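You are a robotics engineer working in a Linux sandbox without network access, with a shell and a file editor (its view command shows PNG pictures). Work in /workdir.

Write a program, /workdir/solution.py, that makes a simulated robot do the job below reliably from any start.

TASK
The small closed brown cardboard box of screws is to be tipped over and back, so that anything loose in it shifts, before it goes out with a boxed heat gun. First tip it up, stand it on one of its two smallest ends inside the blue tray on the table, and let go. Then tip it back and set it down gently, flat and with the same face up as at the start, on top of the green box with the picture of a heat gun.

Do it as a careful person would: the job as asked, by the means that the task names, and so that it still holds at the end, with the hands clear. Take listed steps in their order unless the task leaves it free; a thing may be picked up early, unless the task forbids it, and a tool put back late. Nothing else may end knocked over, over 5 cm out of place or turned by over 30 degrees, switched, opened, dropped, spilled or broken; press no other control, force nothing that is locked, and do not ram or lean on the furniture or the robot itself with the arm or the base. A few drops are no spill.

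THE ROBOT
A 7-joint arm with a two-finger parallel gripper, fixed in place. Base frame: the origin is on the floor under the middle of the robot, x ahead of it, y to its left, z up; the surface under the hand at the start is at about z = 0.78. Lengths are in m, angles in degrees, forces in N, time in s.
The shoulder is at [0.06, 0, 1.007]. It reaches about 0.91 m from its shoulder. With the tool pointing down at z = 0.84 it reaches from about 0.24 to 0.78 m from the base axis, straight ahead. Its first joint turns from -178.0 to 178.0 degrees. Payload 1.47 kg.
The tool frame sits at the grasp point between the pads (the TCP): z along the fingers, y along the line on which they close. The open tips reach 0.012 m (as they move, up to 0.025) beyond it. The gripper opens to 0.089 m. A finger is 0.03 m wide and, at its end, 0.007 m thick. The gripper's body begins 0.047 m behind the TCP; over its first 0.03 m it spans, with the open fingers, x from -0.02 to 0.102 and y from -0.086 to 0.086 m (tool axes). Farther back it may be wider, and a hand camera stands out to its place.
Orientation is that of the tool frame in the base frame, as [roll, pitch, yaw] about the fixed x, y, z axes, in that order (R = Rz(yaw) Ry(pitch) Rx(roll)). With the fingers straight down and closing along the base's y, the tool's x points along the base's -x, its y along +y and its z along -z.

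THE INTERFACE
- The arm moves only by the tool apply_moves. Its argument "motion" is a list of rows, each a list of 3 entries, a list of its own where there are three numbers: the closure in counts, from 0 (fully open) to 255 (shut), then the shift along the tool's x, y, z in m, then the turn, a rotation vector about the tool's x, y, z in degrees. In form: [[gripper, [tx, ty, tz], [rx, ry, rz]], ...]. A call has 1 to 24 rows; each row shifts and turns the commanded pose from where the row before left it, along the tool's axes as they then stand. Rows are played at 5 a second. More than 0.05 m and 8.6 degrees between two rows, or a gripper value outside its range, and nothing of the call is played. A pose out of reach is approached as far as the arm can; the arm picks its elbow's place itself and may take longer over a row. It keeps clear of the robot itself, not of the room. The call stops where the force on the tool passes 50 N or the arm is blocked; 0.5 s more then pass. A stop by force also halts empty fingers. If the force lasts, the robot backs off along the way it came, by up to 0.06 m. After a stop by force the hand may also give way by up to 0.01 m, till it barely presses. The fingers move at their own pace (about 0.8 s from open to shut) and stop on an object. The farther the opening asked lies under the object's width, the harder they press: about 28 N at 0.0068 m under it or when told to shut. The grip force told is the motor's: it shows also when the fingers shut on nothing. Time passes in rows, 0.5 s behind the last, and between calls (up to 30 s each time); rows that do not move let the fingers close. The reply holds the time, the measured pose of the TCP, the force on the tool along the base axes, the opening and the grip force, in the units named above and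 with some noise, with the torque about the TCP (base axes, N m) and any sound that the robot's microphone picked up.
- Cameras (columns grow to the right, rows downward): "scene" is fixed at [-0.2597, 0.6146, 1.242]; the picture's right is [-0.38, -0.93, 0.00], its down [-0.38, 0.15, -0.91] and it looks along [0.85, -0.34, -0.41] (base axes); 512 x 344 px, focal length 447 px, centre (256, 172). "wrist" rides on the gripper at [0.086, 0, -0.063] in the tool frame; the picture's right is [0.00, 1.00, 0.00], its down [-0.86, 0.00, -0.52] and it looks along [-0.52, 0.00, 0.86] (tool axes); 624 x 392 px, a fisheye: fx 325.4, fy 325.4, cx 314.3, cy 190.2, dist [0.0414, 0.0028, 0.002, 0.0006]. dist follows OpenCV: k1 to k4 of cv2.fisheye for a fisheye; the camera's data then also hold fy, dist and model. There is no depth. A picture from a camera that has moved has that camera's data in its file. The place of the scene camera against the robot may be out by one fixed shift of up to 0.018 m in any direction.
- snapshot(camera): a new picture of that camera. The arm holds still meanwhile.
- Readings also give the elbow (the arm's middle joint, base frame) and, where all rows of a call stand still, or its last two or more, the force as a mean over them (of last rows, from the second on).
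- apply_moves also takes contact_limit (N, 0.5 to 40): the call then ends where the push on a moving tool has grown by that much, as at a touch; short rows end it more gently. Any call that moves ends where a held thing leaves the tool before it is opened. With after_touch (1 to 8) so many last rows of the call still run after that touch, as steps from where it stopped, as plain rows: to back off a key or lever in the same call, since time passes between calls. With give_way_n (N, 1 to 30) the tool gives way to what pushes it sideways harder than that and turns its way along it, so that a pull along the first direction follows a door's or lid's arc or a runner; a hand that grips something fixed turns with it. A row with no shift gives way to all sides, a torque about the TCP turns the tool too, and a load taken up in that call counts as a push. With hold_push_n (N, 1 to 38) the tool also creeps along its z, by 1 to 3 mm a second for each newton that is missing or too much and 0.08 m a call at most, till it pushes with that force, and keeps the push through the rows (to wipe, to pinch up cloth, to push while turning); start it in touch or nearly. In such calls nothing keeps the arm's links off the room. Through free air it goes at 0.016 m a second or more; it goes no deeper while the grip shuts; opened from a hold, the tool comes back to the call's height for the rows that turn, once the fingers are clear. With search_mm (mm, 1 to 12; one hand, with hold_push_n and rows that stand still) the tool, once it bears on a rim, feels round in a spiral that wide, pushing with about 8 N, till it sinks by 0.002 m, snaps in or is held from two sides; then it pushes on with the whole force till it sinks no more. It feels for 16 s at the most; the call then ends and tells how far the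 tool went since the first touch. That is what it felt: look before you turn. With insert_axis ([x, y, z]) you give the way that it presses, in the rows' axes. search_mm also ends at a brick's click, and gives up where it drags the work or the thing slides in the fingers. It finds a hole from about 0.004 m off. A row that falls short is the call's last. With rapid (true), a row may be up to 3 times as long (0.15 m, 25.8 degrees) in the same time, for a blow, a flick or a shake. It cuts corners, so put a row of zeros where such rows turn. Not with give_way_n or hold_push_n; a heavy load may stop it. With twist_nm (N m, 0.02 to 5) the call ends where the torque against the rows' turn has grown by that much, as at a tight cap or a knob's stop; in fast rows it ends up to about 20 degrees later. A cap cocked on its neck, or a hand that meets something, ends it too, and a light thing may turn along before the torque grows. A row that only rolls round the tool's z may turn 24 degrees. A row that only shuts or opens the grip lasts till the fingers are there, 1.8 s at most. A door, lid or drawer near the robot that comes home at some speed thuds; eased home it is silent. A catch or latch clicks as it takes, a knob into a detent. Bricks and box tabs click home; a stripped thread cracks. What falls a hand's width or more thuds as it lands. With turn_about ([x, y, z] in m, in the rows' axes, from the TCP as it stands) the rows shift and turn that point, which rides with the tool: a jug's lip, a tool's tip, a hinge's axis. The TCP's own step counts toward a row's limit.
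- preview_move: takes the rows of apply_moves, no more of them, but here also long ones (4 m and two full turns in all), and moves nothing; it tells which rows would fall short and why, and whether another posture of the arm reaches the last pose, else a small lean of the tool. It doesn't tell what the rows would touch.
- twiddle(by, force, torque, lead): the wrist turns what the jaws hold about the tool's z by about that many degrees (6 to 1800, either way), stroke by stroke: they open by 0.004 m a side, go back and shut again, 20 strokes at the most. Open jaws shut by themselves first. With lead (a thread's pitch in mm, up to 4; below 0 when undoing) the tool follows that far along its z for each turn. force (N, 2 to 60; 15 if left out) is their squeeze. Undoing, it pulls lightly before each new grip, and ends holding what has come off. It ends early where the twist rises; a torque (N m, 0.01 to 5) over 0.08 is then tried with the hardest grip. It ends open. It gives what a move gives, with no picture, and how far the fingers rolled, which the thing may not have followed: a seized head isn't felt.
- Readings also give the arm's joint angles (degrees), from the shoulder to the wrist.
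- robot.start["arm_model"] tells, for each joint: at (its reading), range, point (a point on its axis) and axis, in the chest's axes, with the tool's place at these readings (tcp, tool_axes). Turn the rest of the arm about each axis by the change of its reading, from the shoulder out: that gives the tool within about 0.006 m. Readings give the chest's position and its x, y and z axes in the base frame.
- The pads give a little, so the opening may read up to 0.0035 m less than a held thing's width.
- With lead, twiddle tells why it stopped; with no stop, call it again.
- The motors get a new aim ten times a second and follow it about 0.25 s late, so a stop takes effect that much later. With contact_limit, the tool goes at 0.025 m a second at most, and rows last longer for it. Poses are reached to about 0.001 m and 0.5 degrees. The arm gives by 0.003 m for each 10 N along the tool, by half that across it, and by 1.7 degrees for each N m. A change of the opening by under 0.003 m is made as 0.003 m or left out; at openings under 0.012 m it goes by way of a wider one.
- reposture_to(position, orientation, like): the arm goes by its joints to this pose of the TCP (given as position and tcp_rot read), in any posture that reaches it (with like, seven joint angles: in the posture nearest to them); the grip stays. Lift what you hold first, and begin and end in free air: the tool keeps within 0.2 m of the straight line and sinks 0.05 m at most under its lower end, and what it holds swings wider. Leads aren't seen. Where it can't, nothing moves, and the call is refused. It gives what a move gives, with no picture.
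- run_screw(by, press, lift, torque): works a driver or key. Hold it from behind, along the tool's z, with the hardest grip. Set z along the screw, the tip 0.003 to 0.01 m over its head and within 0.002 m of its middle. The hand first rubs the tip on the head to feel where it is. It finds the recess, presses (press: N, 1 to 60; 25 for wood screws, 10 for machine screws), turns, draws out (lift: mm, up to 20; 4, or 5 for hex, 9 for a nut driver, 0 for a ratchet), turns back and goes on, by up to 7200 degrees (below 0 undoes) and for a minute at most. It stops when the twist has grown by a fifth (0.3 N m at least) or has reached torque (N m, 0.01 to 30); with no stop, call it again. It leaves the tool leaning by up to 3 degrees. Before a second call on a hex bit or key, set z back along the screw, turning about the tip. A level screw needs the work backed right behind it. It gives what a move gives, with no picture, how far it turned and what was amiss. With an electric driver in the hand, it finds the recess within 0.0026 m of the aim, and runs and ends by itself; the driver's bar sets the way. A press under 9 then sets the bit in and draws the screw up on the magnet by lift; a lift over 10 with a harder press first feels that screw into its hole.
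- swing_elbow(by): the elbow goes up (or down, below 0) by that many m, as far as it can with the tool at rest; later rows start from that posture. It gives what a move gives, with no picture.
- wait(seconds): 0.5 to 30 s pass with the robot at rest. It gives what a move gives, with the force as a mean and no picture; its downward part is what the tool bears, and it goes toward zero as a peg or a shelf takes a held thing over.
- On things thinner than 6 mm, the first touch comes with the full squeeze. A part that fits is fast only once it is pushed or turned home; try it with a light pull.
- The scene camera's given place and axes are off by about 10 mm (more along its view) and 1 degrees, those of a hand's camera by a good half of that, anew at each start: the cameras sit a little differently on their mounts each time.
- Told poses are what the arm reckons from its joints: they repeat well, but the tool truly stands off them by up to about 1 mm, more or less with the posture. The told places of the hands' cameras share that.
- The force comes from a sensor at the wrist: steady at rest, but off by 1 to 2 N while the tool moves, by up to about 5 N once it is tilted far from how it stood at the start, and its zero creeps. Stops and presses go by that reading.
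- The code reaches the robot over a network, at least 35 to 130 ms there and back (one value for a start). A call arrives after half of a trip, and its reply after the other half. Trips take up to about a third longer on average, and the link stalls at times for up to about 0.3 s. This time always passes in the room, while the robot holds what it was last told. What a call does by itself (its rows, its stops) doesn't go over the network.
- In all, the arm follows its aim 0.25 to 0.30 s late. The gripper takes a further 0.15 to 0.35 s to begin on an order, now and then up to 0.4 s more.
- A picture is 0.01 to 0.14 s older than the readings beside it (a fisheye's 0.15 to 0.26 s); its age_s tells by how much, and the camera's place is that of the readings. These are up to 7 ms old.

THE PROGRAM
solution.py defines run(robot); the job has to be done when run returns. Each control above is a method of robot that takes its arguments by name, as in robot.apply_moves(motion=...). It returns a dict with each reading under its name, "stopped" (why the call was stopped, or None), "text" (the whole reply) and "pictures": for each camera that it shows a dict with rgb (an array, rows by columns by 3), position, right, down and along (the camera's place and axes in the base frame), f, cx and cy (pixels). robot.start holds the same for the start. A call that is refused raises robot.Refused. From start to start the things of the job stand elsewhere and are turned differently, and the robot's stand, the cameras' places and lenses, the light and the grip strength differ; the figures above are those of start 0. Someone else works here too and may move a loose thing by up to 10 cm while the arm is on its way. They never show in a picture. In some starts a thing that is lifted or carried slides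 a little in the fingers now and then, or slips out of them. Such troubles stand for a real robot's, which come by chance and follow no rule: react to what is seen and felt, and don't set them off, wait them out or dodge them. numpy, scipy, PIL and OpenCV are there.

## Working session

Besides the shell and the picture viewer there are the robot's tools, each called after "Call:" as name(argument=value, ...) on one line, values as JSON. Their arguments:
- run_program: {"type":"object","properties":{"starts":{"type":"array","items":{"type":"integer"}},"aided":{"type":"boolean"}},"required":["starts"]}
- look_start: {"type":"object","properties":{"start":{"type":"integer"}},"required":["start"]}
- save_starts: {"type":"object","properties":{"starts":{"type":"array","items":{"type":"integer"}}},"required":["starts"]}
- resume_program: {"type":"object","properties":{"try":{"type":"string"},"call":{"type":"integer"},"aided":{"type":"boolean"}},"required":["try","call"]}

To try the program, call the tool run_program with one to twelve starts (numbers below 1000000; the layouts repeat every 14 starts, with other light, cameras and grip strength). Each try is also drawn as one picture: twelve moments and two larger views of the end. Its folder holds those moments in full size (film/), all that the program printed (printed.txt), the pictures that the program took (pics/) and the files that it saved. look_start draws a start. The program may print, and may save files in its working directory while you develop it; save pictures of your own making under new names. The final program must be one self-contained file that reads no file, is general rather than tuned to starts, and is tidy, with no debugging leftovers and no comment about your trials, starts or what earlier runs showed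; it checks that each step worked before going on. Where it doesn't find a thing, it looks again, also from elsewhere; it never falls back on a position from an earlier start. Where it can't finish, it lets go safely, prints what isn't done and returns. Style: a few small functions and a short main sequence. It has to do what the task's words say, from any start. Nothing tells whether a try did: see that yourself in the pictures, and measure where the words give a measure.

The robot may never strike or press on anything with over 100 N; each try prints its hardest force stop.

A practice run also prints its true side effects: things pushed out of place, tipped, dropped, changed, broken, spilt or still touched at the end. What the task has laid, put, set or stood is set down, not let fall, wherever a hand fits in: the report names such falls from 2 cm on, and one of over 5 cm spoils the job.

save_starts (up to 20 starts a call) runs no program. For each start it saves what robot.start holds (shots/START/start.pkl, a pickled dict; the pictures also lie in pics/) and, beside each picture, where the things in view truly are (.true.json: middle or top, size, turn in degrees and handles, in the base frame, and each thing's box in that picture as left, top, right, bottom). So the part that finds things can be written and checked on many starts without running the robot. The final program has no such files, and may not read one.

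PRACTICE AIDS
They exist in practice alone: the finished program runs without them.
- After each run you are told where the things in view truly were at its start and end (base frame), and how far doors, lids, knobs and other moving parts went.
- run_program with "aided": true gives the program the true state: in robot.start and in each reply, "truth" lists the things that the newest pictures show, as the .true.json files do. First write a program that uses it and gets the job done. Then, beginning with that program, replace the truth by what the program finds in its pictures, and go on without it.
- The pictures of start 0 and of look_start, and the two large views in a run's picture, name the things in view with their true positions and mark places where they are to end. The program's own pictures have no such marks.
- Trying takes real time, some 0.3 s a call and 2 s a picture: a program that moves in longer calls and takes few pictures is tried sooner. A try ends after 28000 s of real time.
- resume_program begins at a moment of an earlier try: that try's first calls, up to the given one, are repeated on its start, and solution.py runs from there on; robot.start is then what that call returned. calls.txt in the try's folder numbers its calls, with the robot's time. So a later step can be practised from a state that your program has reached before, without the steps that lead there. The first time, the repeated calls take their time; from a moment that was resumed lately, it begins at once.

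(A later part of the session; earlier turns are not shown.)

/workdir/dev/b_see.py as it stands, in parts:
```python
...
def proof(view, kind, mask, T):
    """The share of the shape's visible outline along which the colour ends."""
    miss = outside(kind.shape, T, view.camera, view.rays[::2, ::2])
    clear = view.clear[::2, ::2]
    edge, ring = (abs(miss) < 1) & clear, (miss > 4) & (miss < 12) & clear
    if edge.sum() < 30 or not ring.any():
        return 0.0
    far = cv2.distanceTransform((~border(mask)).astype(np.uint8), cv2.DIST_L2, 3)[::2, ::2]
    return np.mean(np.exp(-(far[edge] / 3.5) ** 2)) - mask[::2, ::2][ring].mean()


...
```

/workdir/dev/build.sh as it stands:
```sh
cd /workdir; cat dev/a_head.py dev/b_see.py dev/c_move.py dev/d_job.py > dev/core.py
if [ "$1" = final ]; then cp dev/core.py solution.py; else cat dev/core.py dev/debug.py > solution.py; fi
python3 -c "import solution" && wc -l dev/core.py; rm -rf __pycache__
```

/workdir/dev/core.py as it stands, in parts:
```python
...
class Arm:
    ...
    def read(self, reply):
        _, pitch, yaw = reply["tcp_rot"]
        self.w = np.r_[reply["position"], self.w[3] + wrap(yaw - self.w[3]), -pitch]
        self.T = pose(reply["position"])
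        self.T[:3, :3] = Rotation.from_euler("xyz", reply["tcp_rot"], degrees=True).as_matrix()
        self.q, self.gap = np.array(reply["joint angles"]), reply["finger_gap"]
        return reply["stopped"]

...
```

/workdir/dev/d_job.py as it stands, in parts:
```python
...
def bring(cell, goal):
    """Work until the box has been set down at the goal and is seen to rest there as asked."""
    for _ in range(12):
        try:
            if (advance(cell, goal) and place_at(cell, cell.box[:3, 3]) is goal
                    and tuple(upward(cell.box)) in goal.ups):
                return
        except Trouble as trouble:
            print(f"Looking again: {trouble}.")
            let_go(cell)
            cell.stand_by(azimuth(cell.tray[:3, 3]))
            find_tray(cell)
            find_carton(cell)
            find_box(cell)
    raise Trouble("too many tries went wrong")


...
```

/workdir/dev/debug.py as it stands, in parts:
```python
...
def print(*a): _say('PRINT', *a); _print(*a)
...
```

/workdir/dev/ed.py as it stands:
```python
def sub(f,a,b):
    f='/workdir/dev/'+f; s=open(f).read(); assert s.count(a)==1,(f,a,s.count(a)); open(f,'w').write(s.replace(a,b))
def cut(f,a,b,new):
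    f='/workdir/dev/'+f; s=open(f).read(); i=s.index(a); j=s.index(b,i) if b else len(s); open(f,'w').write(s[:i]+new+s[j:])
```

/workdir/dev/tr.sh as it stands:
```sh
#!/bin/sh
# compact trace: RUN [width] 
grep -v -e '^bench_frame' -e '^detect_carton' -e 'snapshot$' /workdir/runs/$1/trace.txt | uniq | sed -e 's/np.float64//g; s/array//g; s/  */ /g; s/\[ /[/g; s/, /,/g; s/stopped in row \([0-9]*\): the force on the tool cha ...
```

```bash
cd /workdir; sh dev/tr.sh 013_start26 170 | grep -v '^track\|^lid_ag'
```

```text
 #1 6 2.0 [0.4395,-0.0003,1.1198] [179.9,0.0,-179.9]  0.0887 0.0 
 truth [0.239,0.615,0.797] 57.0 0 in tool [0.199 0.615 0.324]
 #2 repos 0 6.3 [0.2916,0.3009,1.1201] [-180.0,-10.0,82.4]  0.0887 0.0 
 #3 7 8.5 [0.4116,0.3483,1.0798] [179.9,-31.1,107.4]  0.0887 0.1 
 truth [0.239,0.615,0.797] 57.0 0 in tool [0.116 -0.086 0.4 ]
 #5 18 13.2 [0.3063,0.4412,1.0805] [-180.0,-31.2,-1.3]  0.0887 0.0 
 truth [0.239,0.615,0.797] 57.0 0 in tool [-0.208 -0.172 0.206]
calibrate () -> (T([0.0032 0.0022 0.0077] rv[0.2 0.1 0. ]),T([0.3894 0.4422 0.84 ] rv[0. 0. 137.2])) 0.1s
 #7 14 17.3 [0.5017,0.1531,1.0796] [180.0,-30.5,18.7]  0.0887 0.0 
 truth [0.239,0.615,0.797] 57.0 0 in tool [-0.23 -0.522 0.192]
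search (heat gun box) -> (T([0.5751 0.1765 0.82 ] rv[0. 0. 44.]),.) 0.2s
 #9 21 22.7 [0.1666,0.5809,1.0787] [179.9,-31.2,79.9]  0.0887 0.1 
 truth [0.239,0.615,0.797] 57.0 0 in tool [-0.106 0.065 0.265]
 #11 5 24.8 [0.2144,0.538,1.0804] [179.9,-31.0,73.8]  0.0887 0.1 
 truth [0.239,0.615,0.797] 57.0 0 in tool [-0.077 0.002 0.285]
search  -> (T([0.2359 0.615 0.7975] rv[0. 0. 57.7]),.) 0.5s
plan_transfer (tray_spots/0.95) -> None 0.4s
plan_transfer (bench_spots/0.00) -> (G(front[0. 1. 0.] tilt -15.0 carry -15.0 up[0. 0. 1.] w0.07),way) 2.6s
 #13 15 31.9 [0.236,0.6152,0.8763] [-179.8,15.0,147.5]  0.0887 0.0 
 truth [0.239,0.615,0.797] 57.0 0 in tool [0.018 0.002 0.077]
 #15 3 33.5 [0.2389,0.6144,0.8763] [-179.8,15.0,147.5]  0.0887 0.1 
 #16 5 6 37.4 [0.2385,0.614,0.8059] [179.8,14.9,147.4]  0.0887 0.1 
 truth [0.239,0.615,0.797] 57.0 0 in tool [0.002 0.001 0.009]
 #18 3 6 39.0 [0.2396,0.6147,0.807] [179.8,14.9,147.4]  0.0887 0.1 
 #19 6 41.5 [0.2396,0.6148,0.8075] [179.8,14.9,147.4]  0.0687 21.5 
 truth [0.239,0.616,0.798] 57.0 0 in tool [0.004 0.001 0.009]
 #20 5 43.1 [0.2396,0.6148,0.8267] [-179.7,15.1,147.5]  0.0687 21.2 
 truth [0.239,0.615,0.817] 57.0 1 in tool [0.003 -0. 0.009]
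 #21 15 49.1 [0.1799,0.6202,0.8275] [-179.9,15.3,-128.3]  0.0687 21.0 
 truth [0.18,0.618,0.818] 141.0 1 in tool [0.004 -0.001 0.009]
 truth [0.18,0.618,0.817] 141.0 1 in tool [0.004 -0.001 0.01 ]
has_slid () -> False T([0.0023 -0.0002 0.0097] rv[-165.1 -0.2 89.9]) 0.0s
 #23 4 8 50.8 [0.1796,0.6202,0.8273] [179.9,14.6,-128.4]  0.0687 20.5 
 truth [0.179,0.618,0.817] 141.0 0 in tool [0.005 -0.001 0.009]
 #24 13 2.5 54.1 [0.1787,0.62,0.8079] [-179.7,14.8,-128.3]  0.0687 20.8 
 truth [0.179,0.618,0.798] 141.0 1 in tool [0.004 -0.001 0.009]
 #25 13 2.5 55.6 [0.1804,0.6201,0.8076] [179.7,15.0,-128.0]  0.0687 21.0 TOUCH 4
 truth [0.18,0.618,0.798] 141.0 0 in tool [0.004 -0.001 0.009]
 #26 6 57.9 [0.1804,0.6199,0.8076] [179.7,15.0,-128.0]  0.0887 0.1 
 truth [0.18,0.618,0.797] 141.0 0 in tool [0.004 -0.001 0.01 ]
 #27 7 60.0 [0.1798,0.62,0.8778] [-179.8,15.2,-127.8]  0.0887 0.2 
 #28 wait 0 62.2 [0.1798,0.6199,0.8776] [-179.8,15.1,-127.9]  0.0887 0.0 
 truth [0.18,0.618,0.797] 141.0 0 in tool [0.022 -0.001 0.077]
plan_transfer (tray_spots/0.95) -> (G(front[-0. -1. -0.] tilt 52.5 carry 52.5 up[0. 1. 0.] w0.07),way) 0.9s
 #30 20 68.1 [0.1712,0.6078,1.0104] [-179.8,-21.1,135.1]  0.0887 0.1 
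 #31 20 72.8 [0.1611,0.5956,0.8771] [-179.9,-52.6,52.5]  0.0887 0.1 
 truth [0.18,0.618,0.797] 141.0 0 in tool [-0.046 0.001 0.072]
 #33 3 74.3 [0.1617,0.5942,0.8783] [-179.9,-52.6,52.4]  0.0887 0.1 
 #34 5 6 78.2 [0.1623,0.5924,0.8075] [179.9,-52.4,52.3]  0.0887 0.0 
 truth [0.18,0.618,0.797] 141.0 0 in tool [0.011 -0.002 0.031]
 #36 3 6 79.8 [0.1623,0.5935,0.8075] [179.9,-52.4,52.3]  0.0887 0.1 
 #37 6 82.3 [0.1621,0.5936,0.8079] [179.9,-52.4,52.3]  0.0684 21.4 
 truth [0.182,0.618,0.798] 142.0 0 in tool [0.011 0.001 0.031]
 #38 12 84.9 [0.1616,0.5942,0.9263] [179.9,-52.4,52.3]  0.0589 0.0 stopped in row 9: the held thing left the tool; the commanded pose is ['stopped in row 9: the held thin
 truth [0.183,0.618,0.797] 141.0 0 in tool [-0.083 0.002 0.104]
PRINT Looking again: the screw box slipped out of the fingers.
 #39 6 87.4 [0.1616,0.5941,0.926] [179.9,-52.4,52.3]  0.0887 0.1 
 #40 7 89.5 [0.1617,0.5942,0.9966] [179.9,-52.4,52.3]  0.0887 0.1 
let_go () -> None 0.0s
 #41 12 92.5 [0.124,0.3743,1.1201] [-179.9,-0.1,52.5]  0.0887 0.1 
 #42 repos 0 94.6 [0.2868,0.3046,1.1204] [180.0,-9.8,83.3]  0.0887 0.0 
 #43 8 96.9 [0.3416,0.3785,1.0798] [-179.8,-31.2,53.0]  0.0887 0.1 
 truth [0.183,0.618,0.797] 141.0 0 in tool [-0.065 -0.27 0.292]
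search (blue tray) -> (T([0.3895 0.4426 0.84 ] rv[0. 0. -42.9]),.) 0.3s
 #45 12 100.4 [0.5007,0.1514,1.0804] [-179.9,-30.9,19.2]  0.0887 0.1 
 truth [0.183,0.618,0.797] 141.0 0 in tool [-0.271 -0.545 0.169]
search (heat gun box) -> (T([0.573 0.1748 0.82 ] rv[0. 0. 44.]),.) 0.2s
 #47 20 105.5 [0.1644,0.538,1.0787] [179.6,-30.9,79.0]  0.0887 0.1 
 truth [0.183,0.618,0.797] 141.0 0 in tool [-0.074 0.001 0.284]
search  -> (T([0.1804 0.6171 0.7975] rv[0. 0. -37.9]),.) 0.4s
name_faces () -> T([0.1804 0.6171 0.7975] rv[0. 0. 142.1]) last T([0.1793 0.6158 0.872 ] rv[-0.1 -0.1 142.4]) fell True 0.0s
plan_transfer (tray_spots/0.95) -> (G(front[-0. -1. -0.] tilt 52.5 carry 52.5 up[0. 1. 0.] w0.07),way) 0.5s
 #49 9 109.1 [0.1624,0.5949,0.8781] [-179.2,-52.6,51.6]  0.0887 0.1 
 truth [0.183,0.618,0.797] 141.0 0 in tool [-0.046 0.003 0.074]
 #51 3 110.6 [0.1656,0.5942,0.8773] [179.8,-52.3,52.4]  0.0887 0.1 
 #52 5 6 114.5 [0.1654,0.5927,0.8082] [180.0,-52.7,51.8]  0.0887 0.1 
 truth [0.183,0.618,0.797] 141.0 0 in tool [0.01 -0.002 0.031]
 #54 3 6 116.1 [0.165,0.5936,0.808] [179.7,-52.2,52.5]  0.0887 0.1 
 #55 6 118.5 [0.1649,0.5935,0.8083] [179.7,-52.2,52.5]  0.0687 21.4 
 truth [0.185,0.618,0.798] 142.0 0 in tool [0.011 0.001 0.031]
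 #56 12 121.7 [0.1639,0.5929,0.9548] [180.0,-52.7,52.3]  0.0687 21.4 
 truth [0.184,0.617,0.944] 142.0 0 in tool [0.01 0.001 0.031]
 #57 12 125.5 [0.3874,0.4273,0.9554] [-179.8,-52.5,-6.7]  0.0687 21.7 
 truth [0.419,0.423,0.945] 83.0 0 in tool [0.011 0.001 0.032]
has_slid () -> False T([0.0086 -0.0001 0.0287] rv[-127.8 -0. -89.8]) 0.1s
 #59 16 8 127.5 [0.3862,0.4273,0.9548] [179.9,-38.9,-6.5]  0.0589 0.0 stopped in row 5: the held thing left the tool; the commanded pose is ['stopped in row 5: the held t
 truth [0.419,0.42,0.801] 83.0 0 in tool [-0.071 0.003 0.141]
PRINT Looking again: the screw box slipped out of the fingers.
 #60 6 130.0 [0.3867,0.427,0.9547] [179.9,-38.8,-6.6]  0.0887 0.1 
let_go () -> None 0.0s
 #61 11 132.9 [0.2902,0.3029,1.1202] [179.9,-0.1,-6.3]  0.0887 0.0 
 #62 repos 0 135.6 [0.2873,0.3052,1.12] [179.9,-10.0,83.4]  0.0887 0.1 
 #63 8 137.8 [0.3415,0.378,1.0802] [-180.0,-30.9,53.6]  0.0887 0.1 
 truth [0.419,0.42,0.801] 83.0 0 in tool [-0.075 0.037 0.281]
search (blue tray) -> (T([0.3897 0.4421 0.84 ] rv[0. 0. -42.8]),.) 0.3s
 #65 12 141.4 [0.4962,0.148,1.0788] [-179.9,-31.0,18.6]  0.0887 0.0 
 truth [0.419,0.42,0.801] 83.0 0 in tool [-0.131 -0.282 0.246]
search (heat gun box) -> (T([0.574 0.1762 0.82 ] rv[0. 0. 44.]),.) 0.3s
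 #67 11 144.7 [0.3614,0.3625,1.0797] [-180.0,-31.1,49.8]  0.0887 0.0 
 truth [0.419,0.42,0.801] 83.0 0 in tool [-0.075 0.007 0.281]
search  -> (T([0.417 0.4203 0.8015] rv[0. 0. 84.4]),.) 0.7s
name_faces () -> T([0.417 0.4203 0.8015] rv[0. 0. 84.4]) last T([0.4128 0.4236 0.9408] rv[7.2 -0.2 83.2]) fell True 0.0s
plan_transfer (tray_spots/0.95) -> None 0.0s
plan_transfer (tray_spots/0.00) -> (G(front[-0. -1. -0.] tilt 7.5 carry 7.5 up[0. 0. 1.] w0.07),way) 1.2s
 #69 11 149.7 [0.4174,0.4205,0.9409] [179.8,-7.7,-5.4]  0.0887 0.1 
 truth [0.419,0.42,0.801] 83.0 0 in tool [-0.017 -0. 0.139]
 #71 3 151.3 [0.4162,0.4195,0.9396] [179.8,-7.2,-5.4]  0.0887 0.1 
 #72 7 6 156.8 [0.4174,0.4213,0.8319] [-179.2,-7.3,-5.8]  0.0887 0.1 TOUCH 5
 truth [0.373,0.505,0.801] 84.0 0 in tool [-0.056 -0.078 0.025]
PRINT Looking again: the arm was stopped on its way.
 #73 10 159.5 [0.4167,0.4209,0.9396] [179.7,-7.7,-5.7]  0.0887 0.0 
let_go () -> None 0.0s
 #74 12 162.6 [0.3052,0.291,1.1204] [179.7,0.2,-5.8]  0.0887 0.1 
 #75 repos 0 165.1 [0.2874,0.3044,1.1198] [-179.8,-10.1,83.2]  0.0887 0.1 
 #76 8 167.3 [0.3416,0.3779,1.0801] [179.6,-31.2,53.5]  0.0887 0.1 
 truth [0.373,0.505,0.801] 84.0 0 in tool [-0.041 -0.052 0.301]
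search (blue tray) -> (T([0.3896 0.442 0.84 ] rv[0. 0. -42.9]),.) 0.3s
 #78 12 170.9 [0.4985,0.1502,1.0796] [-179.8,-30.9,18.7]  0.0887 0.0 
 truth [0.373,0.505,0.801] 84.0 0 in tool [-0.147 -0.375 0.238]
search (heat gun box) -> (T([0.5761 0.1787 0.82 ] rv[0. 0. 44.]),.) 0.2s
 #80 11 174.2 [0.3644,0.3585,1.0795] [179.9,-30.7,50.0]  0.0887 0.2 
 truth [0.373,0.505,0.801] 84.0 0 in tool [-0.041 -0.088 0.299]
 #82 5 176.5 [0.3281,0.4379,1.0799] [-179.9,-31.2,58.3]  0.0887 0.0 
 truth [0.373,0.505,0.801] 84.0 0 in tool [-0.075 0.003 0.28 ]
 #84 10 180.3 [0.1725,0.5866,1.08] [179.7,-30.7,79.1]  0.0887 0.0 
 truth [0.373,0.505,0.801] 84.0 0 in tool [-0.179 0.211 0.219]
 #86 10 183.5 [0.3437,0.4235,1.0784] [-179.6,-31.0,56.3]  0.0887 0.1 
 truth [0.373,0.505,0.801] 84.0 0 in tool [-0.071 -0.019 0.281]
 #88 12 187.5 [0.5414,0.2114,1.081] [-180.0,-31.1,23.6]  0.0887 0.0 
 truth [0.373,0.505,0.801] 84.0 0 in tool [-0.176 -0.336 0.221]
 #90 12 191.3 [0.3335,0.4217,1.0796] [179.8,-31.0,56.8]  0.0887 0.0 
 truth [0.373,0.505,0.801] 84.0 0 in tool [-0.065 -0.014 0.286]
 #92 4 193.5 [0.354,0.3898,1.0798] [-180.0,-31.0,53.4]  0.0887 0.2 
 truth [0.373,0.505,0.801] 84.0 0 in tool [-0.055 -0.053 0.292]
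search  -> (T([0.3706 0.5062 0.8015] rv[0. 0. 84.8]),.) 4.6s
name_faces () -> T([0.3706 0.5062 0.8015] rv[0. 0. 84.8]) last T([0.4168 0.4193 0.8015] rv[0. 0. 84.3]) fell False 0.0s
plan_transfer (tray_spots/0.95) -> None 0.0s
plan_transfer (tray_spots/0.00) -> None 0.0s
plan_transfer (bench_spots/0.95) -> None 0.0s
plan_drag (tray_spots/0.00) -> (way,[[0.3675 0.4886 0.8422 -1.5329 15. ]
 [0.3745 0.4493 0.8422 -1.5329 15. ]]) 0.2s
 #94 6 197.4 [0.3539,0.39,1.0797] [-180.0,-31.0,53.4]  0.0296 0.0 
 #95 12 200.5 [0.3671,0.4887,0.9397] [179.9,-15.1,-1.4]  0.0296 0.1 
 truth [0.373,0.505,0.801] 84.0 0 in tool [-0.031 -0.017 0.135]
 #97 5 5 205.1 [0.367,0.4888,0.8584] [180.0,-14.6,-1.8]  0.0296 0.0 
 #98 20 3 208.1 [0.3683,0.4895,0.8471] [179.9,-15.1,-1.3]  0.0296 0.0 TOUCH 11
 #99 8 210.3 [0.3752,0.4508,0.8467] [-179.5,-15.1,-1.4]  0.0299 0.5 
 truth [0.381,0.474,0.801] 81.0 0 in tool [-0.007 -0.023 0.046]
 #100 9 212.8 [0.3756,0.4505,0.9383] [179.8,-14.9,-1.8]  0.0296 0.0 
 truth [0.381,0.473,0.801] 81.0 0 in tool [-0.031 -0.023 0.134]
 #101 6 215.5 [0.3756,0.4505,0.9382] [179.8,-14.9,-1.7]  0.0887 0.1 
 #102 14 219.1 [0.3331,0.3995,1.0801] [179.8,-31.0,55.7]  0.0887 0.1 
 truth [0.381,0.473,0.801] 81.0 0 in tool [-0.069 -0.003 0.284]
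search  -> (T([0.378 0.4733 0.8015] rv[0. 0. 82.3]),.) 0.8s
name_faces () -> T([0.378 0.4733 0.8015] rv[0. 0. 82.3]) last T([0.3783 0.4658 0.8013] rv[0. -0.6 85. ]) fell False 0.0s
plan_transfer (tray_spots/0.95) -> None 0.0s
plan_transfer (tray_spots/0.00) -> (G(front[-0. -1. -0.] tilt 22.5 carry 22.5 up[0. 0. 1.] w0.07),way) 1.3s
 #104 12 224.4 [0.3775,0.4737,0.9394] [179.8,-22.5,-7.3]  0.0887 0.0 
 truth [0.381,0.473,0.801] 81.0 0 in tool [-0.05 -0. 0.129]
 #106 3 225.9 [0.38,0.4701,0.941] [-179.7,-22.6,-8.0]  0.0887 0.1 
 #107 7 6 232.2 [0.3784,0.472,0.8112] [179.8,-22.6,-7.8]  0.0887 0.1 
 #108 6 234.7 [0.3782,0.4722,0.8119] [179.8,-22.6,-7.3]  0.0693 21.3 
 truth [0.381,0.471,0.801] 82.0 0 in tool [-0.001 0.001 0.011]
 #109 5 236.3 [0.3784,0.4717,0.8307] [-179.8,-22.6,-7.4]  0.0687 21.5 
 truth [0.381,0.471,0.82] 82.0 0 in tool [-0.002 0. 0.011]
 #110 3 238.5 [0.4024,0.4579,0.8322] [-179.8,-22.2,-6.9]  0.0687 21.3 
 truth [0.405,0.457,0.822] 82.0 0 in tool [-0.001 0.001 0.01 ]
has_slid () -> False T([-0.0029 0.0009 0.01 ] rv[-157.4 0.1 -89.7]) 0.0s
 #112 4 8 240.2 [0.4023,0.4581,0.8319] [179.5,-22.6,-6.6]  0.0687 21.0 
 truth [0.405,0.457,0.821] 82.0 0 in tool [-0.002 0.001 0.011]
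 #113 13 2.5 243.5 [0.4009,0.4576,0.8124] [-179.9,-22.7,-6.8]  0.0687 21.0 
 truth [0.403,0.457,0.802] 82.0 0 in tool [-0.002 0. 0.01 ]
 #114 13 2.5 244.8 [0.4028,0.459,0.8121] [180.0,-22.6,-6.8]  0.0687 21.7 TOUCH 3
 truth [0.405,0.458,0.802] 82.0 0 in tool [-0.002 0.001 0.01 ]
 #115 6 247.3 [0.4028,0.459,0.8122] [180.0,-22.6,-6.8]  0.0887 0.2 
 truth [0.405,0.458,0.801] 82.0 0 in tool [-0.002 0.001 0.011]
 #116 11 250.2 [0.403,0.4577,0.9399] [-179.9,-22.6,-6.8]  0.0887 0.0 
 #117 wait 0 252.3 [0.403,0.4577,0.9397] [180.0,-22.6,-6.8]  0.0887 0.1 
 truth [0.405,0.458,0.801] 82.0 0 in tool [-0.052 -0.001 0.129]
plan_transfer (tray_spots/0.95) -> (G(front[-0. -1. -0.] tilt 30.0 carry 30.0 up[0. 1. 0.] w0.07),way) 0.7s
 #119 4 254.8 [0.3767,0.4597,0.9402] [-179.8,-29.9,-6.7]  0.0887 0.1 
 truth [0.405,0.458,0.801] 82.0 0 in tool [-0.045 -0.001 0.135]
 #121 3 256.4 [0.3748,0.4592,0.9401] [-179.9,-29.9,-6.7]  0.0887 0.0 
 #122 7 6 262.6 [0.3756,0.4596,0.8116] [-179.9,-29.9,-6.7]  0.0887 0.0 
 #123 6 265.1 [0.3753,0.4595,0.8125] [-179.9,-29.9,-6.7]  0.0687 21.3 
 truth [0.406,0.456,0.801] 84.0 0 in tool [0.021 -0. 0.025]
 #124 12 268.2 [0.3748,0.4607,0.9547] [179.5,-30.2,-6.4]  0.0684 21.2 
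 truth [0.406,0.457,0.944] 84.0 1 in tool [0.022 -0. 0.025]
 #125 5 270.5 [0.3647,0.4431,0.9551] [-180.0,-29.9,-21.7]  0.0684 21.2 
 truth [0.393,0.431,0.944] 69.0 1 in tool [0.021 0.001 0.025]
has_slid () -> False T([0.0189 -0.0001 0.0236] rv[-150.1 -0. -90.1]) 0.0s
 #127 15 8 275.6 [0.363,0.4451,0.8822] [-179.7,-8.2,-21.8]  0.0589 0.0 stopped in row 14: the held thing left the tool; the commanded pose is ['stopped in row 14: the hel
 truth [0.385,0.436,0.801] 70.0 0 in tool [0.012 0.001 0.084]
PRINT Looking again: the screw box slipped out of the fingers.
 #128 6 278.1 [0.3631,0.4455,0.8819] [-179.7,-8.3,-21.9]  0.0887 0.0 
 #129 7 280.1 [0.3626,0.445,0.9527] [-179.8,-8.2,-21.8]  0.0887 0.0 
let_go () -> None 0.0s
 #130 11 283.0 [0.2735,0.3148,1.1201] [179.9,0.1,-21.6]  0.0887 0.0 
 #131 repos 0 285.9 [0.2874,0.3043,1.1205] [179.9,-10.0,83.3]  0.0887 0.1 
 #132 8 288.2 [0.3416,0.3781,1.0796] [180.0,-31.1,53.5]  0.0887 0.1 
 truth [0.385,0.436,0.801] 70.0 0 in tool [-0.082 0. 0.276]
search (blue tray) -> (T([0.3892 0.4421 0.84 ] rv[0. 0. -42.8]),.) 0.3s
 #134 12 291.7 [0.4997,0.1517,1.0795] [-179.8,-30.8,19.0]  0.0887 0.0 
 truth [0.385,0.436,0.801] 70.0 0 in tool [-0.156 -0.305 0.232]
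search (heat gun box) -> (T([0.5775 0.175 0.82 ] rv[0. 0. 44.]),.) 0.2s
 #136 12 295.2 [0.3393,0.3715,1.0793] [179.6,-30.9,52.8]  0.0887 0.0 
 truth [0.385,0.436,0.801] 70.0 0 in tool [-0.075 -0.005 0.279]
search  -> (T([0.3827 0.4355 0.8015] rv[0. 0. 70.6]),.) 0.8s
name_faces () -> T([0.3827 0.4355 0.8015] rv[0. 0. 70.6]) last T([0.3871 0.4346 0.8646] rv[14.1 0.1 68.4]) fell True 0.0s
plan_transfer (tray_spots/0.95) -> None 0.0s
plan_transfer (tray_spots/0.00) -> None 1.5s
plan_transfer (bench_spots/0.95) -> (G(front[0. 1. 0.] tilt 22.5 carry 22.5 up[0. 0. 1.] w0.07),way) 2.9s
 #138 18 305.0 [0.3824,0.4362,0.9404] [179.8,-22.5,160.8]  0.0887 0.1 
 truth [0.385,0.436,0.801] 70.0 0 in tool [-0.056 0. 0.128]
 #140 3 306.6 [0.3833,0.436,0.9403] [179.8,-22.5,160.3]  0.0887 0.0 
 #141 7 6 312.8 [0.3826,0.4361,0.8108] [-179.6,-22.5,160.0]  0.0887 0.0 
 #142 6 315.2 [0.3819,0.4366,0.8117] [-179.7,-22.5,160.1]  0.0684 21.0 
 truth [0.384,0.435,0.802] 70.0 0 in tool [-0.006 -0.001 0.008]
 #143 11 318.1 [0.383,0.436,0.9541] [179.8,-22.6,160.3]  0.0684 20.9 
 truth [0.385,0.435,0.944] 70.0 1 in tool [-0.006 -0. 0.008]
 #144 18 322.6 [0.3022,0.5096,0.9541] [-179.7,-22.6,115.7]  0.0589 0.1 stopped in row 7: the held thing left the tool; the commanded pose is ['heard: thud','stopped in ro
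 truth [0.328,0.485,0.801] 43.0 0 in tool [-0.09 0.013 0.128]
PRINT Looking again: the screw box slipped out of the fingers.
 #145 6 325.1 [0.3021,0.5095,0.954] [-179.7,-22.6,115.8]  0.0887 0.1 
let_go () -> None 0.0s
 #146 12 328.2 [0.2236,0.3434,1.1202] [-179.8,0.1,115.6]  0.0887 0.0 
 #147 repos 0 329.5 [0.2868,0.3047,1.1199] [180.0,-9.8,83.2]  0.0887 0.2 
 #148 8 331.7 [0.3411,0.3785,1.0807] [180.0,-31.3,53.5]  0.0887 0.1 
 truth [0.328,0.485,0.801] 43.0 0 in tool [-0.079 -0.074 0.279]
search (blue tray) -> (T([0.3898 0.4418 0.84 ] rv[0. 0. -42.9]),.) 0.3s
 #150 12 335.3 [0.5015,0.1489,1.0792] [180.0,-30.9,18.5]  0.0887 0.1 
 truth [0.328,0.485,0.801] 43.0 0 in tool [-0.193 -0.374 0.209]
search (heat gun box) -> (T([0.5742 0.1772 0.82 ] rv[0. 0. 44.]),.) 0.2s
 #152 14 339.1 [0.2934,0.4116,1.0806] [180.0,-31.0,60.4]  0.0887 0.1 
 truth [0.328,0.485,0.801] 43.0 0 in tool [-0.075 -0.006 0.281]
search  -> (T([0.3255 0.4841 0.8015] rv[0. 0. 44.2]),.) 0.7s
name_faces () -> T([0.3255 0.4841 0.8015] rv[0. 0. 44.2]) last T([0.3332 0.4815 0.9441] rv[0.1 -0.3 42.5]) fell True 0.0s
plan_transfer (tray_spots/0.95) -> None 0.0s
plan_transfer (tray_spots/0.00) -> None 0.0s
plan_transfer (bench_spots/0.95) -> None 0.0s
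plan_drag (tray_spots/0.00) -> (way,[[0.3436 0.4779 0.8422 91.2568 15. ]
 [0.3636 0.4779 0.8422 91.2568 15. ]]) 0.3s
 #154 6 343.1 [0.2935,0.4115,1.0806] [-179.9,-31.0,60.4]  0.0296 0.1 
 #155 9 345.6 [0.344,0.4784,0.9393] [-179.9,-15.0,91.3]  0.0296 0.1 
 truth [0.328,0.485,0.801] 43.0 0 in tool [-0.029 -0.016 0.135]
 #157 5 5 350.2 [0.3434,0.4774,0.8586] [-179.9,-15.0,91.3]  0.0296 0.2 
 #158 20 3 352.9 [0.3434,0.4771,0.8472] [-179.9,-15.0,91.3]  0.0296 0.0 TOUCH 10
 #159 5 354.6 [0.3627,0.4789,0.847] [179.7,-14.9,91.5]  0.0299 0.9 
 truth [0.345,0.486,0.801] 43.0 0 in tool [-0.005 -0.018 0.046]
 #160 9 357.0 [0.3632,0.478,0.9367] [179.7,-14.9,91.5]  0.0296 0.1 
 #161 6 359.9 [0.3633,0.478,0.9368] [179.7,-14.9,91.5]  0.0887 0.0 
 #162 11 362.8 [0.3059,0.4164,1.079] [-179.9,-31.0,59.4]  0.0887 0.1 
 truth [0.345,0.486,0.801] 43.0 0 in tool [-0.075 -0.001 0.279]
search  -> (T([0.3434 0.4857 0.8015] rv[0. 0. 44.6]),.) 0.6s
name_faces () -> T([0.3434 0.4857 0.8015] rv[0. 0. 44.6]) last T([0.3459 0.4852 0.8012] rv[-0.3 -0.2 44.4]) fell False 0.0s
plan_transfer (tray_spots/0.95) -> (G(front[0. 1. 0.] tilt 45.0 carry 45.0 up[-0. -1. -0.] w0.07),way) 0.7s
 #164 13 367.5 [0.3627,0.4654,0.9404] [-179.7,-45.2,134.3]  0.0887 0.0 
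 truth [0.345,0.486,0.801] 43.0 0 in tool [-0.08 0.002 0.117]
 #166 3 369.1 [0.364,0.4662,0.9406] [-179.7,-45.1,134.3]  0.0887 0.1 
 #167 7 6 375.3 [0.3652,0.4658,0.8124] [179.9,-44.7,134.1]  0.0887 0.1 
 #168 6 377.8 [0.3653,0.4658,0.8128] [179.9,-44.7,134.0]  0.0684 20.8 
 truth [0.345,0.487,0.802] 44.0 0 in tool [0.013 0. 0.028]
 #169 12 379.9 [0.3661,0.4659,0.9088] [179.5,-45.3,134.2]  0.0589 0.0 stopped in row 8: the held thing left the tool; the commanded pose is ['stopped in row 8: the held t
 truth [0.345,0.487,0.801] 43.0 0 in tool [-0.056 -0.001 0.097]
PRINT Looking again: the screw box slipped out of the fingers.
 #170 6 382.4 [0.3659,0.4661,0.9087] [179.5,-45.3,134.2]  0.0887 0.1 
 #171 7 384.4 [0.3655,0.4658,0.979] [-180.0,-45.1,134.4]  0.0887 0.0 
let_go () -> None 0.0s
 #172 11 387.3 [0.2686,0.3177,1.1196] [179.9,-0.1,134.4]  0.0887 0.0 
 #173 repos 0 389.0 [0.2872,0.3043,1.12] [-180.0,-10.0,83.2]  0.0887 0.1 
 #174 8 391.3 [0.3415,0.3782,1.0801] [-180.0,-31.1,53.4]  0.0887 0.1 
 truth [0.345,0.487,0.801] 43.0 0 in tool [-0.068 -0.062 0.285]
search (blue tray) -> (T([0.3901 0.442 0.84 ] rv[0. 0. -42.9]),.) 0.3s
 #176 12 394.8 [0.4986,0.1503,1.0798] [-179.9,-30.9,18.9]  0.0887 0.0 
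 truth [0.345,0.487,0.801] 43.0 0 in tool [-0.174 -0.368 0.221]
search (heat gun box) -> (T([0.576 0.1784 0.82 ] rv[0. 0. 44.]),.) 0.2s
 #178 13 398.4 [0.3039,0.4181,1.0798] [-179.9,-30.9,59.4]  0.0887 0.0 
 truth [0.345,0.487,0.801] 43.0 0 in tool [-0.074 0.001 0.28 ]
search  -> (T([0.3433 0.4872 0.8015] rv[0. 0. 43.5]),.) 0.5s
name_faces () -> T([0.3433 0.4872 0.8015] rv[0. 0. 43.5]) last T([0.3449 0.4861 0.8566] rv[0.3 0.1 44.3]) fell True 0.0s
plan_transfer (tray_spots/0.95) -> (G(front[0. 1. 0.] tilt 45.0 carry 45.0 up[-0. -1. -0.] w0.07),way) 0.7s
 #180 13 403.2 [0.3635,0.4662,0.9399] [179.8,-45.0,133.8]  0.0887 0.0 
 truth [0.345,0.487,0.801] 43.0 0 in tool [-0.079 0.001 0.118]
 #182 3 404.8 [0.3641,0.4683,0.9397] [179.8,-45.0,133.8]  0.0887 0.1 
 #183 7 6 410.9 [0.3643,0.467,0.8126] [-179.7,-44.8,133.0]  0.0887 0.1 
 #184 6 413.4 [0.3642,0.467,0.8131] [-179.7,-44.8,133.0]  0.0684 20.7 
 truth [0.345,0.488,0.802] 43.0 0 in tool [0.012 0. 0.028]
 #185 12 416.5 [0.3644,0.4664,0.9541] [179.7,-45.0,133.4]  0.0684 21.1 
 truth [0.345,0.487,0.943] 43.0 0 in tool [0.012 -0. 0.028]
 #186 8 419.2 [0.4113,0.3906,0.9553] [179.9,-45.1,98.1]  0.0684 21.1 
 truth [0.408,0.419,0.944] 8.0 0 in tool [0.012 0.001 0.028]
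has_slid () -> False T([0.0121 0.0003 0.0283] rv[135.2 -0. 89.7]) 0.0s
 #188 16 8 425.0 [0.4117,0.3902,0.8829] [180.0,-15.6,98.3]  0.0684 20.5 
 truth [0.41,0.41,0.859] 8.0 29 in tool [0.013 0.001 0.028]
 #189 15 8 428.7 [0.4111,0.3911,0.8825] [-179.7,45.1,98.3]  0.0684 20.8 
 truth [0.414,0.379,0.853] 8.0 90 in tool [0.012 0.001 0.03 ]
 #190 13 2.5 432.0 [0.4113,0.3911,0.8639] [-179.7,45.1,98.9]  0.0684 20.5 
 truth [0.414,0.379,0.835] 9.0 90 in tool [0.012 0.001 0.029]
 #191 13 2.5 433.1 [0.4118,0.3906,0.8636] [179.7,45.3,97.9]  0.0684 21.2 TOUCH 3
 truth [0.414,0.379,0.834] 8.0 90 in tool [0.013 0. 0.029]
 #192 6 435.4 [0.4117,0.3906,0.8636] [179.7,45.3,97.9]  0.0884 0.1 
 #193 8 437.7 [0.4118,0.3906,0.9405] [179.7,45.3,97.9]  0.0884 0.1 
 #194 wait 0 439.9 [0.4118,0.3906,0.9404] [179.7,45.3,97.9]  0.0884 0.2 
 truth [0.414,0.379,0.834] 8.0 90 in tool [0.067 0. 0.083]
plan_transfer (carton_spots/0.95) -> (G(front[0. 0. 1.] tilt -30.0 carry 60.0 up[0. 0. 1.] w0.07),way) 0.1s
 #196 5 442.0 [0.4116,0.3866,0.9402] [-179.8,29.9,99.9]  0.0884 0.1 
 truth [0.414,0.379,0.834] 8.0 90 in tool [0.046 0.001 0.096]
 #198 3 443.7 [0.4129,0.3862,0.9401] [-179.8,29.9,99.4]  0.0884 0.1 
 #199 5 6 447.9 [0.4113,0.3862,0.8615] [179.8,30.2,99.7]  0.0884 0.2 
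 #200 6 450.4 [0.4112,0.3862,0.8624] [179.6,30.1,99.6]  0.0687 22.1 
 truth [0.413,0.378,0.834] 9.0 90 in tool [0.007 0. 0.029]
 #201 14 453.9 [0.4108,0.3865,0.8821] [-179.8,-25.4,99.3]  0.0687 22.1 
 truth [0.408,0.405,0.86] 9.0 34 in tool [0.007 0. 0.028]
 #202 14 457.4 [0.4117,0.386,0.9547] [-179.7,-59.9,99.3]  0.0687 21.5 
 truth [0.408,0.413,0.947] 10.0 1 in tool [0.007 0.001 0.027]
 #203 12 460.5 [0.5427,0.1439,0.9546] [-179.9,-60.1,48.9]  0.0687 21.7 
 truth [0.562,0.165,0.947] -41.0 1 in tool [0.008 0.001 0.029]
has_slid () -> False T([0.006 0.0004 0.0293] rv[120.1 -0.5 90.2]) 0.0s
 #205 9 8 464.2 [0.5428,0.1431,0.9073] [-179.9,-60.1,49.0]  0.0687 21.1 
 truth [0.562,0.164,0.9] -41.0 1 in tool [0.008 0.001 0.028]
 #206 13 2.5 467.4 [0.5428,0.1427,0.8882] [179.7,-59.6,49.3]  0.0687 21.6 
 truth [0.562,0.163,0.881] -41.0 1 in tool [0.008 0.001 0.028]
 #207 13 2.5 468.9 [0.5425,0.1427,0.8851] [-179.9,-60.0,49.0]  0.0687 21.3 TOUCH 4
 truth [0.561,0.163,0.878] -41.0 1 in tool [0.008 0.001 0.027]
 #208 6 471.2 [0.5426,0.1427,0.8851] [-179.9,-60.0,49.0]  0.0887 0.0 
 truth [0.561,0.163,0.877] -41.0 0 in tool [0.007 0.001 0.028]
 #209 7 473.3 [0.5418,0.1426,0.9555] [-179.9,-60.0,49.0]  0.0887 0.0 
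 #210 wait 0 475.4 [0.5418,0.1426,0.9554] [-179.9,-60.0,49.0]  0.0887 0.1 
 truth [0.561,0.163,0.877] -41.0 0 in tool [-0.054 0.001 0.063]
 #212 5 477.4 [0.5424,0.142,1.0157] [-179.9,-60.0,49.0]  0.0887 0.0 
PRINT Done: the screw box stood on end in the tray and now lies on the heat gun box.
PRINT It fell on the way,so which face is up was judged from how it rolled.
```

```bash
cd /workdir; cat > dev/sum.py <<'E'
import sys,glob,re
for pat in sys.argv[1:]:
  for d in sorted(glob.glob(f'/workdir/runs/{pat}*')):
    L=open(d+'/trace.txt').read().split('\n'); ev=[]; last=None
    for i,l in enumerate(L):
        m=re.match(r'\s+truth \[(.*?)\] (\S+) (\S+)',l)
        if m: last=(eval(m[1]),m[2],m[3])
        nxt=next((re.match(r'\s+truth \[(.*?)\] (\S+) (\S+)',x) for x in L[i:] if x.startswith('      truth')),None) if l.startswith('PRINT Look') else None
        if l.startswith('PRINT Look'):
            w=l[21:]; t='slip' if 'slipped' in w else 'moved' if 'screw box is not where' in w else 'stopped' if 'stopped' in w else w
            ev.append(t+(f'[z{eval(nxt[1])[2]} t{nxt[3]}]' if nxt else ''))
        if ' wait ' in l and last: ev.append(f'rest[z{last[0][2]} t{last[2]}]')
        if l.startswith('plan_drag') and 'way' in l: ev.append('drag')
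        if l.startswith('has_slid') and 'True' in l: ev.append('slid')
        if l.startswith('PRINT Not'): ev.append(l)
    print(d.split('/')[-1],' '.join(ev),'END',last)
E
python3 dev/sum.py 013
```

```text
013_start12 slid rest[z0.797 t0] slip[z0.797 t0] drag slip[z0.801 t0] slip[z0.801 t0] slip[z0.801 t0] rest[z0.801 t0] rest[z0.834 t90] rest[z0.877 t0] END ((0.575, 0.177, 0.877), '-101.0', '0')
013_start26 rest[z0.797 t0] slip[z0.797 t0] slip[z0.801 t0] stopped[z0.801 t0] drag rest[z0.801 t0] slip[z0.801 t0] slip[z0.801 t0] drag slip[z0.801 t0] rest[z0.834 t90] rest[z0.877 t0] END ((0.561, 0.163, 0.877), '-41.0', '0')
013_start4 moved[z0.797 t0] drag rest[z0.834 t90] slip[z0.801 t0] rest[z0.877 t0] END ((0.552, 0.214, 0.877), '83.0', '0')
013_start7 rest[z0.797 t0] slid rest[z0.834 t90] slid rest[z0.877 t0] END ((0.492, 0.206, 0.877), '70.0', '0')
```

```bash
cd /workdir/dev; export OMP_NUM_THREADS=1; python3 - <<'E'
from ed import *
sub('b_see.py','np.exp(-(far[edge] / 3.5) ** 2)','np.exp(-(np.minimum(far[edge], 20) / 3.5) ** 2)')
sub('d_job.py','for _ in range(12):','for _ in range(25):')
E
cd ..; sh dev/build.sh
```

```text
1063 dev/core.py
```

Call:
run_program(starts=[60,61,62,63,64,65,66,67,68,69,70,71], aided=true)

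```text
start 60: the program ran to its end; ended at 95 s after 47 calls; force stops 0; side effects: none; picture: runs/014_start60/film.png
truly, at the start (base frame, m): small screw box middle [0.133, 0.561, 0.797], turned -37.0 degrees; parts tray top [0.327, 0.463, 0.784], turned -129.0 degrees; sample heat gun box middle [0.549, 0.215, 0.82], turned -135.0 degrees; parts tray middle [0.327, 0.463, 0.84], turned -129.0 degrees
truly, at the end (base frame, m): small screw box middle [0.552, 0.22, 0.877], turned -96.0 degrees; sample heat gun box middle [0.549, 0.215, 0.82], turned -135.0 degrees; parts tray middle [0.327, 0.463, 0.84], turned -129.0 degrees; parts tray middle [0.761, 0.003, 0.84], turned -43.0 degrees
truly, parts that move: heat gun switch slides from 0 (shut) to 16 (open) mm: 0 at the start, 0 to 0 on the way, 0 at the end
Done: the screw box stood on end in the tray and now lies on the heat gun box.

start 61: the program ran to its end; ended at 270 s after 129 calls; force stops 0; side effects: none; picture: runs/014_start61/film.png
truly, at the start (base frame, m): small screw box middle [0.207, 0.47, 0.797], turned 178.0 degrees; parts tray top [0.395, 0.26, 0.784], turned -97.0 degrees; sample heat gun box middle [0.675, -0.009, 0.82], turned -140.0 degrees; parts tray middle [0.395, 0.26, 0.84], turned -97.0 degrees
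truly, at the end (base frame, m): small screw box middle [0.656, 0.007, 0.877], turned -136.0 degrees; sample heat gun box middle [0.675, -0.009, 0.82], turned -140.0 degrees; parts tray middle [0.892, -0.199, 0.84], turned -43.0 degrees; parts tray middle [0.395, 0.26, 0.84], turned -97.0 degrees
truly, parts that move: heat gun switch slides from 0 (shut) to 16 (open) mm: 0 at the start, 0 to 0 on the way, 0 at the end
Looking again: the screw box is not where it was.
Looking again: there is no free way to set the screw box down.
Looking again: the screw box slipped out of the fingers.
Done: the screw box stood on end in the tray and now lies on the heat gun box.
It fell on the way, so which face is up was judged from how it rolled.

start 62: the program ran to its end; ended at 165 s after 81 calls; force stops 0; side effects: none; picture: runs/014_start62/film.png
truly, at the start (base frame, m): small screw box middle [0.126, 0.694, 0.797], turned -135.0 degrees; parts tray top [0.352, 0.547, 0.784], turned -61.0 degrees; sample heat gun box middle [0.529, 0.306, 0.82], turned -135.0 degrees; parts tray middle [0.352, 0.547, 0.84], turned -61.0 degrees
truly, at the end (base frame, m): small screw box middle [0.53, 0.309, 0.877], turned 123.0 degrees; parts tray top [0.352, 0.547, 0.784], turned -61.0 degrees; sample heat gun box middle [0.529, 0.306, 0.82], turned -135.0 degrees; parts tray middle [0.352, 0.547, 0.84], turned -61.0 degrees; parts tray middle [0.741, 0.093, 0.84], turned -43.0 degrees
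truly, parts that move: heat gun switch slides from 0 (shut) to 16 (open) mm: 0 at the start, 0 to 0 on the way, 0 at the end
Looking again: there is no free way to set the screw box down.
Done: the screw box stood on end in the tray and now lies on the heat gun box.

start 63: the program ran to its end; ended at 131 s after 61 calls; force stops 0; side effects: none; picture: runs/014_start63/film.png
truly, at the start (base frame, m): small screw box middle [0.088, 0.591, 0.797], turned -135.0 degrees; sample heat gun box middle [0.491, 0.202, 0.82], turned -135.0 degrees; parts tray middle [0.228, 0.414, 0.84], turned -107.0 degrees
truly, at the end (base frame, m): small screw box middle [0.484, 0.217, 0.877], turned 70.0 degrees; sample heat gun box middle [0.491, 0.202, 0.82], turned -135.0 degrees; parts tray middle [0.228, 0.414, 0.84], turned -107.0 degrees; parts tray middle [0.703, -0.01, 0.84], turned -43.0 degrees
truly, parts that move: heat gun switch slides from 0 (shut) to 16 (open) mm: 0 at the start, 0 to 0 on the way, 0 at the end
Done: the screw box stood on end in the tray and now lies on the heat gun box.

start 64: the program ran to its end; ended at 217 s after 95 calls; force stops 0; side effects: none; picture: runs/014_start64/film.png
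truly, at the start (base frame, m): small screw box middle [0.144, 0.499, 0.797], turned -71.0 degrees; parts tray top [0.416, 0.327, 0.784], turned -39.0 degrees; sample heat gun box middle [0.562, 0.067, 0.82], turned -135.0 degrees; parts tray middle [0.416, 0.327, 0.84], turned -39.0 degrees
truly, at the end (base frame, m): small screw box middle [0.563, 0.07, 0.877], turned 98.0 degrees; parts tray top [0.416, 0.327, 0.784], turned -39.0 degrees; sample heat gun box middle [0.562, 0.067, 0.82], turned -135.0 degrees; parts tray middle [0.416, 0.327, 0.84], turned -39.0 degrees; parts tray middle [0.774, -0.145, 0.84], turned -43.0 degrees
truly, parts that move: heat gun switch slides from 0 (shut) to 16 (open) mm: 0 at the start, 0 to 0 on the way, 0 at the end
Looking again: the screw box slipped out of the fingers.
Looking again: the screw box slipped out of the fingers.
Done: the screw box stood on end in the tray and now lies on the heat gun box.
It fell on the way, so which face is up was judged from how it rolled.

start 65: the program ran to its end; ended at 360 s after 171 calls; force stops 0; side effects: none; picture: runs/014_start65/film.png
truly, at the start (base frame, m): small screw box middle [0.228, 0.438, 0.797], turned -137.0 degrees; sample heat gun box middle [0.692, 0.072, 0.82], turned -135.0 degrees; parts tray middle [0.543, 0.34, 0.84], turned -39.0 degrees
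truly, at the end (base frame, m): small screw box middle [0.689, 0.075, 0.877], turned 67.0 degrees; sample heat gun box middle [0.692, 0.072, 0.82], turned -135.0 degrees; parts tray middle [0.543, 0.34, 0.84], turned -39.0 degrees; parts tray middle [0.904, -0.14, 0.84], turned -43.0 degrees
Looking again: the screw box is not where it was.
Looking again: the screw box slipped out of the fingers.
Looking again: the screw box slipped out of the fingers.
Done: the screw box stood on end in the tray and now lies on the heat gun box.
It fell on the way, so which face is up was judged from how it rolled.

start 66: the program ran to its end; ended at 34 s after 16 calls; force stops 0; side effects: none; picture: runs/014_start66/film.png
truly, at the start (base frame, m): small screw box middle [0.38, 0.548, 0.797], turned 73.0 degrees; parts tray top [0.433, 0.248, 0.784], turned -136.0 degrees; sample heat gun box middle [0.693, 0.035, 0.82], turned 48.0 degrees; parts tray middle [0.433, 0.248, 0.84], turned -136.0 degrees
truly, at the end (base frame, m): small screw box middle [0.38, 0.548, 0.797], turned 73.0 degrees; sample heat gun box middle [0.693, 0.035, 0.82], turned 48.0 degrees
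truly, parts that move: heat gun switch slides from 0 (shut) to 16 (open) mm: 0 at the start, 0 to 0 on the way, 0 at the end
Not done: standing the screw box in the tray and laying it on the heat gun box; the heat gun box was not found.

start 67: the program ran to its end; ended at 135 s after 64 calls; force stops 0; side effects: none; picture: runs/014_start67/film.png
truly, at the start (base frame, m): small screw box middle [0.125, 0.695, 0.797], turned -135.0 degrees; parts tray top [0.265, 0.477, 0.784], turned -51.0 degrees; sample heat gun box middle [0.528, 0.306, 0.82], turned -135.0 degrees; parts tray middle [0.265, 0.477, 0.84], turned -51.0 degrees
truly, at the end (base frame, m): small screw box middle [0.53, 0.307, 0.877], turned 94.0 degrees; sample heat gun box middle [0.528, 0.306, 0.82], turned -135.0 degrees; parts tray middle [0.265, 0.477, 0.84], turned -51.0 degrees; parts tray middle [0.74, 0.094, 0.84], turned -43.0 degrees
truly, parts that move: heat gun switch slides from 0 (shut) to 16 (open) mm: 0 at the start, 0 to 0 on the way, 0 at the end
Done: the screw box stood on end in the tray and now lies on the heat gun box.

start 68: the program ran to its end; ended at 136 s after 62 calls; force stops 0; side effects: none; picture: runs/014_start68/film.png
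truly, at the start (base frame, m): small screw box middle [0.239, 0.615, 0.797], turned 57.0 degrees; parts tray top [0.392, 0.443, 0.784], turned -44.0 degrees; sample heat gun box middle [0.578, 0.177, 0.82], turned 44.0 degrees; parts tray middle [0.392, 0.443, 0.84], turned -44.0 degrees
truly, at the end (base frame, m): small screw box middle [0.55, 0.171, 0.877], turned 79.0 degrees; sample heat gun box middle [0.578, 0.177, 0.82], turned 44.0 degrees; parts tray middle [0.392, 0.443, 0.84], turned -44.0 degrees; parts tray middle [0.816, 0.019, 0.84], turned -43.0 degrees
truly, parts that move: heat gun switch slides from 0 (shut) to 16 (open) mm: 0 at the start, 0 to 0 on the way, 0 at the end
Done: the screw box stood on end in the tray and now lies on the heat gun box.

start 69: the program ran to its end; ended at 318 s after 149 calls; force stops 0; side effects: none; picture: runs/014_start69/film.png
truly, at the start (base frame, m): small screw box middle [0.196, 0.554, 0.797], turned -66.0 degrees; parts tray top [0.341, 0.371, 0.784], turned -151.0 degrees; sample heat gun box middle [0.568, 0.196, 0.82], turned -135.0 degrees; parts tray middle [0.341, 0.371, 0.84], turned -151.0 degrees
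truly, at the end (base frame, m): small screw box middle [0.569, 0.195, 0.877], turned 111.0 degrees; parts tray top [0.341, 0.371, 0.784], turned -151.0 degrees; sample heat gun box middle [0.568, 0.196, 0.82], turned -135.0 degrees; parts tray middle [0.341, 0.371, 0.84], turned -151.0 degrees; parts tray middle [0.78, -0.016, 0.84], turned -43.0 degrees
truly, parts that move: heat gun switch slides from 0 (shut) to 16 (open) mm: 0 at the start, 0 to 0 on the way, 0 at the end
Looking again: the screw box slipped out of the fingers.
Looking again: the arm was stopped on its way.
Looking again: the screw box slipped out of the fingers.
Looking again: the screw box slipped out of the fingers.
Done: the screw box stood on end in the tray and now lies on the heat gun box.
It fell on the way, so which face is up was judged from how it rolled.

start 70: the program ran to its end; ended at 425 s after 201 calls; force stops 0; side effects: none; picture: runs/014_start70/film.png
truly, at the start (base frame, m): small screw box middle [0.291, 0.565, 0.797], turned 61.0 degrees; parts tray top [0.455, 0.348, 0.784], turned -152.0 degrees; sample heat gun box middle [0.66, 0.123, 0.82], turned 56.0 degrees; parts tray middle [0.455, 0.348, 0.84], turned -152.0 degrees
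truly, at the end (base frame, m): small screw box middle [0.659, 0.125, 0.877], turned -108.0 degrees; sample heat gun box middle [0.66, 0.123, 0.82], turned 56.0 degrees; parts tray middle [0.455, 0.348, 0.84], turned -152.0 degrees; parts tray middle [0.868, -0.104, 0.84], turned -43.0 degrees
truly, parts that move: heat gun switch slides from 0 (shut) to 16 (open) mm: 0 at the start, 0 to 0 on the way, 0 at the end
Looking again: the screw box is not where it was.
Looking again: the screw box slipped out of the fingers.
Looking again: the screw box slipped out of the fingers.
Looking again: the screw box slipped out of the fingers.
Looking again: the screw box slipped out of the fingers.
Looking again: the screw box slipped out of the fingers.
Looking again: there is no free way to set the screw box down.
Done: the screw box stood on end in the tray and now lies on the heat gun box.
It fell on the way, so which face is up was judged from how it rolled.

start 71: the program ran to its end; ended at 173 s after 85 calls; force stops 0; side effects: none; picture: runs/014_start71/film.png
truly, at the start (base frame, m): small screw box middle [0.378, 0.542, 0.797], turned 6.0 degrees; parts tray top [0.47, 0.264, 0.784], turned -99.0 degrees; sample heat gun box middle [0.75, 0.014, 0.82], turned -135.0 degrees; parts tray middle [0.47, 0.264, 0.84], turned -99.0 degrees
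truly, at the end (base frame, m): small screw box middle [0.732, 0.014, 0.877], turned 92.0 degrees; sample heat gun box middle [0.75, 0.014, 0.82], turned -135.0 degrees; parts tray middle [0.962, -0.198, 0.84], turned -43.0 degrees; parts tray middle [0.47, 0.264, 0.84], turned -99.0 degrees
Looking again: the screw box slipped out of the fingers.
Done: the screw box stood on end in the tray and now lies on the heat gun box.
It fell on the way, so which face is up was judged from how it rolled.
```

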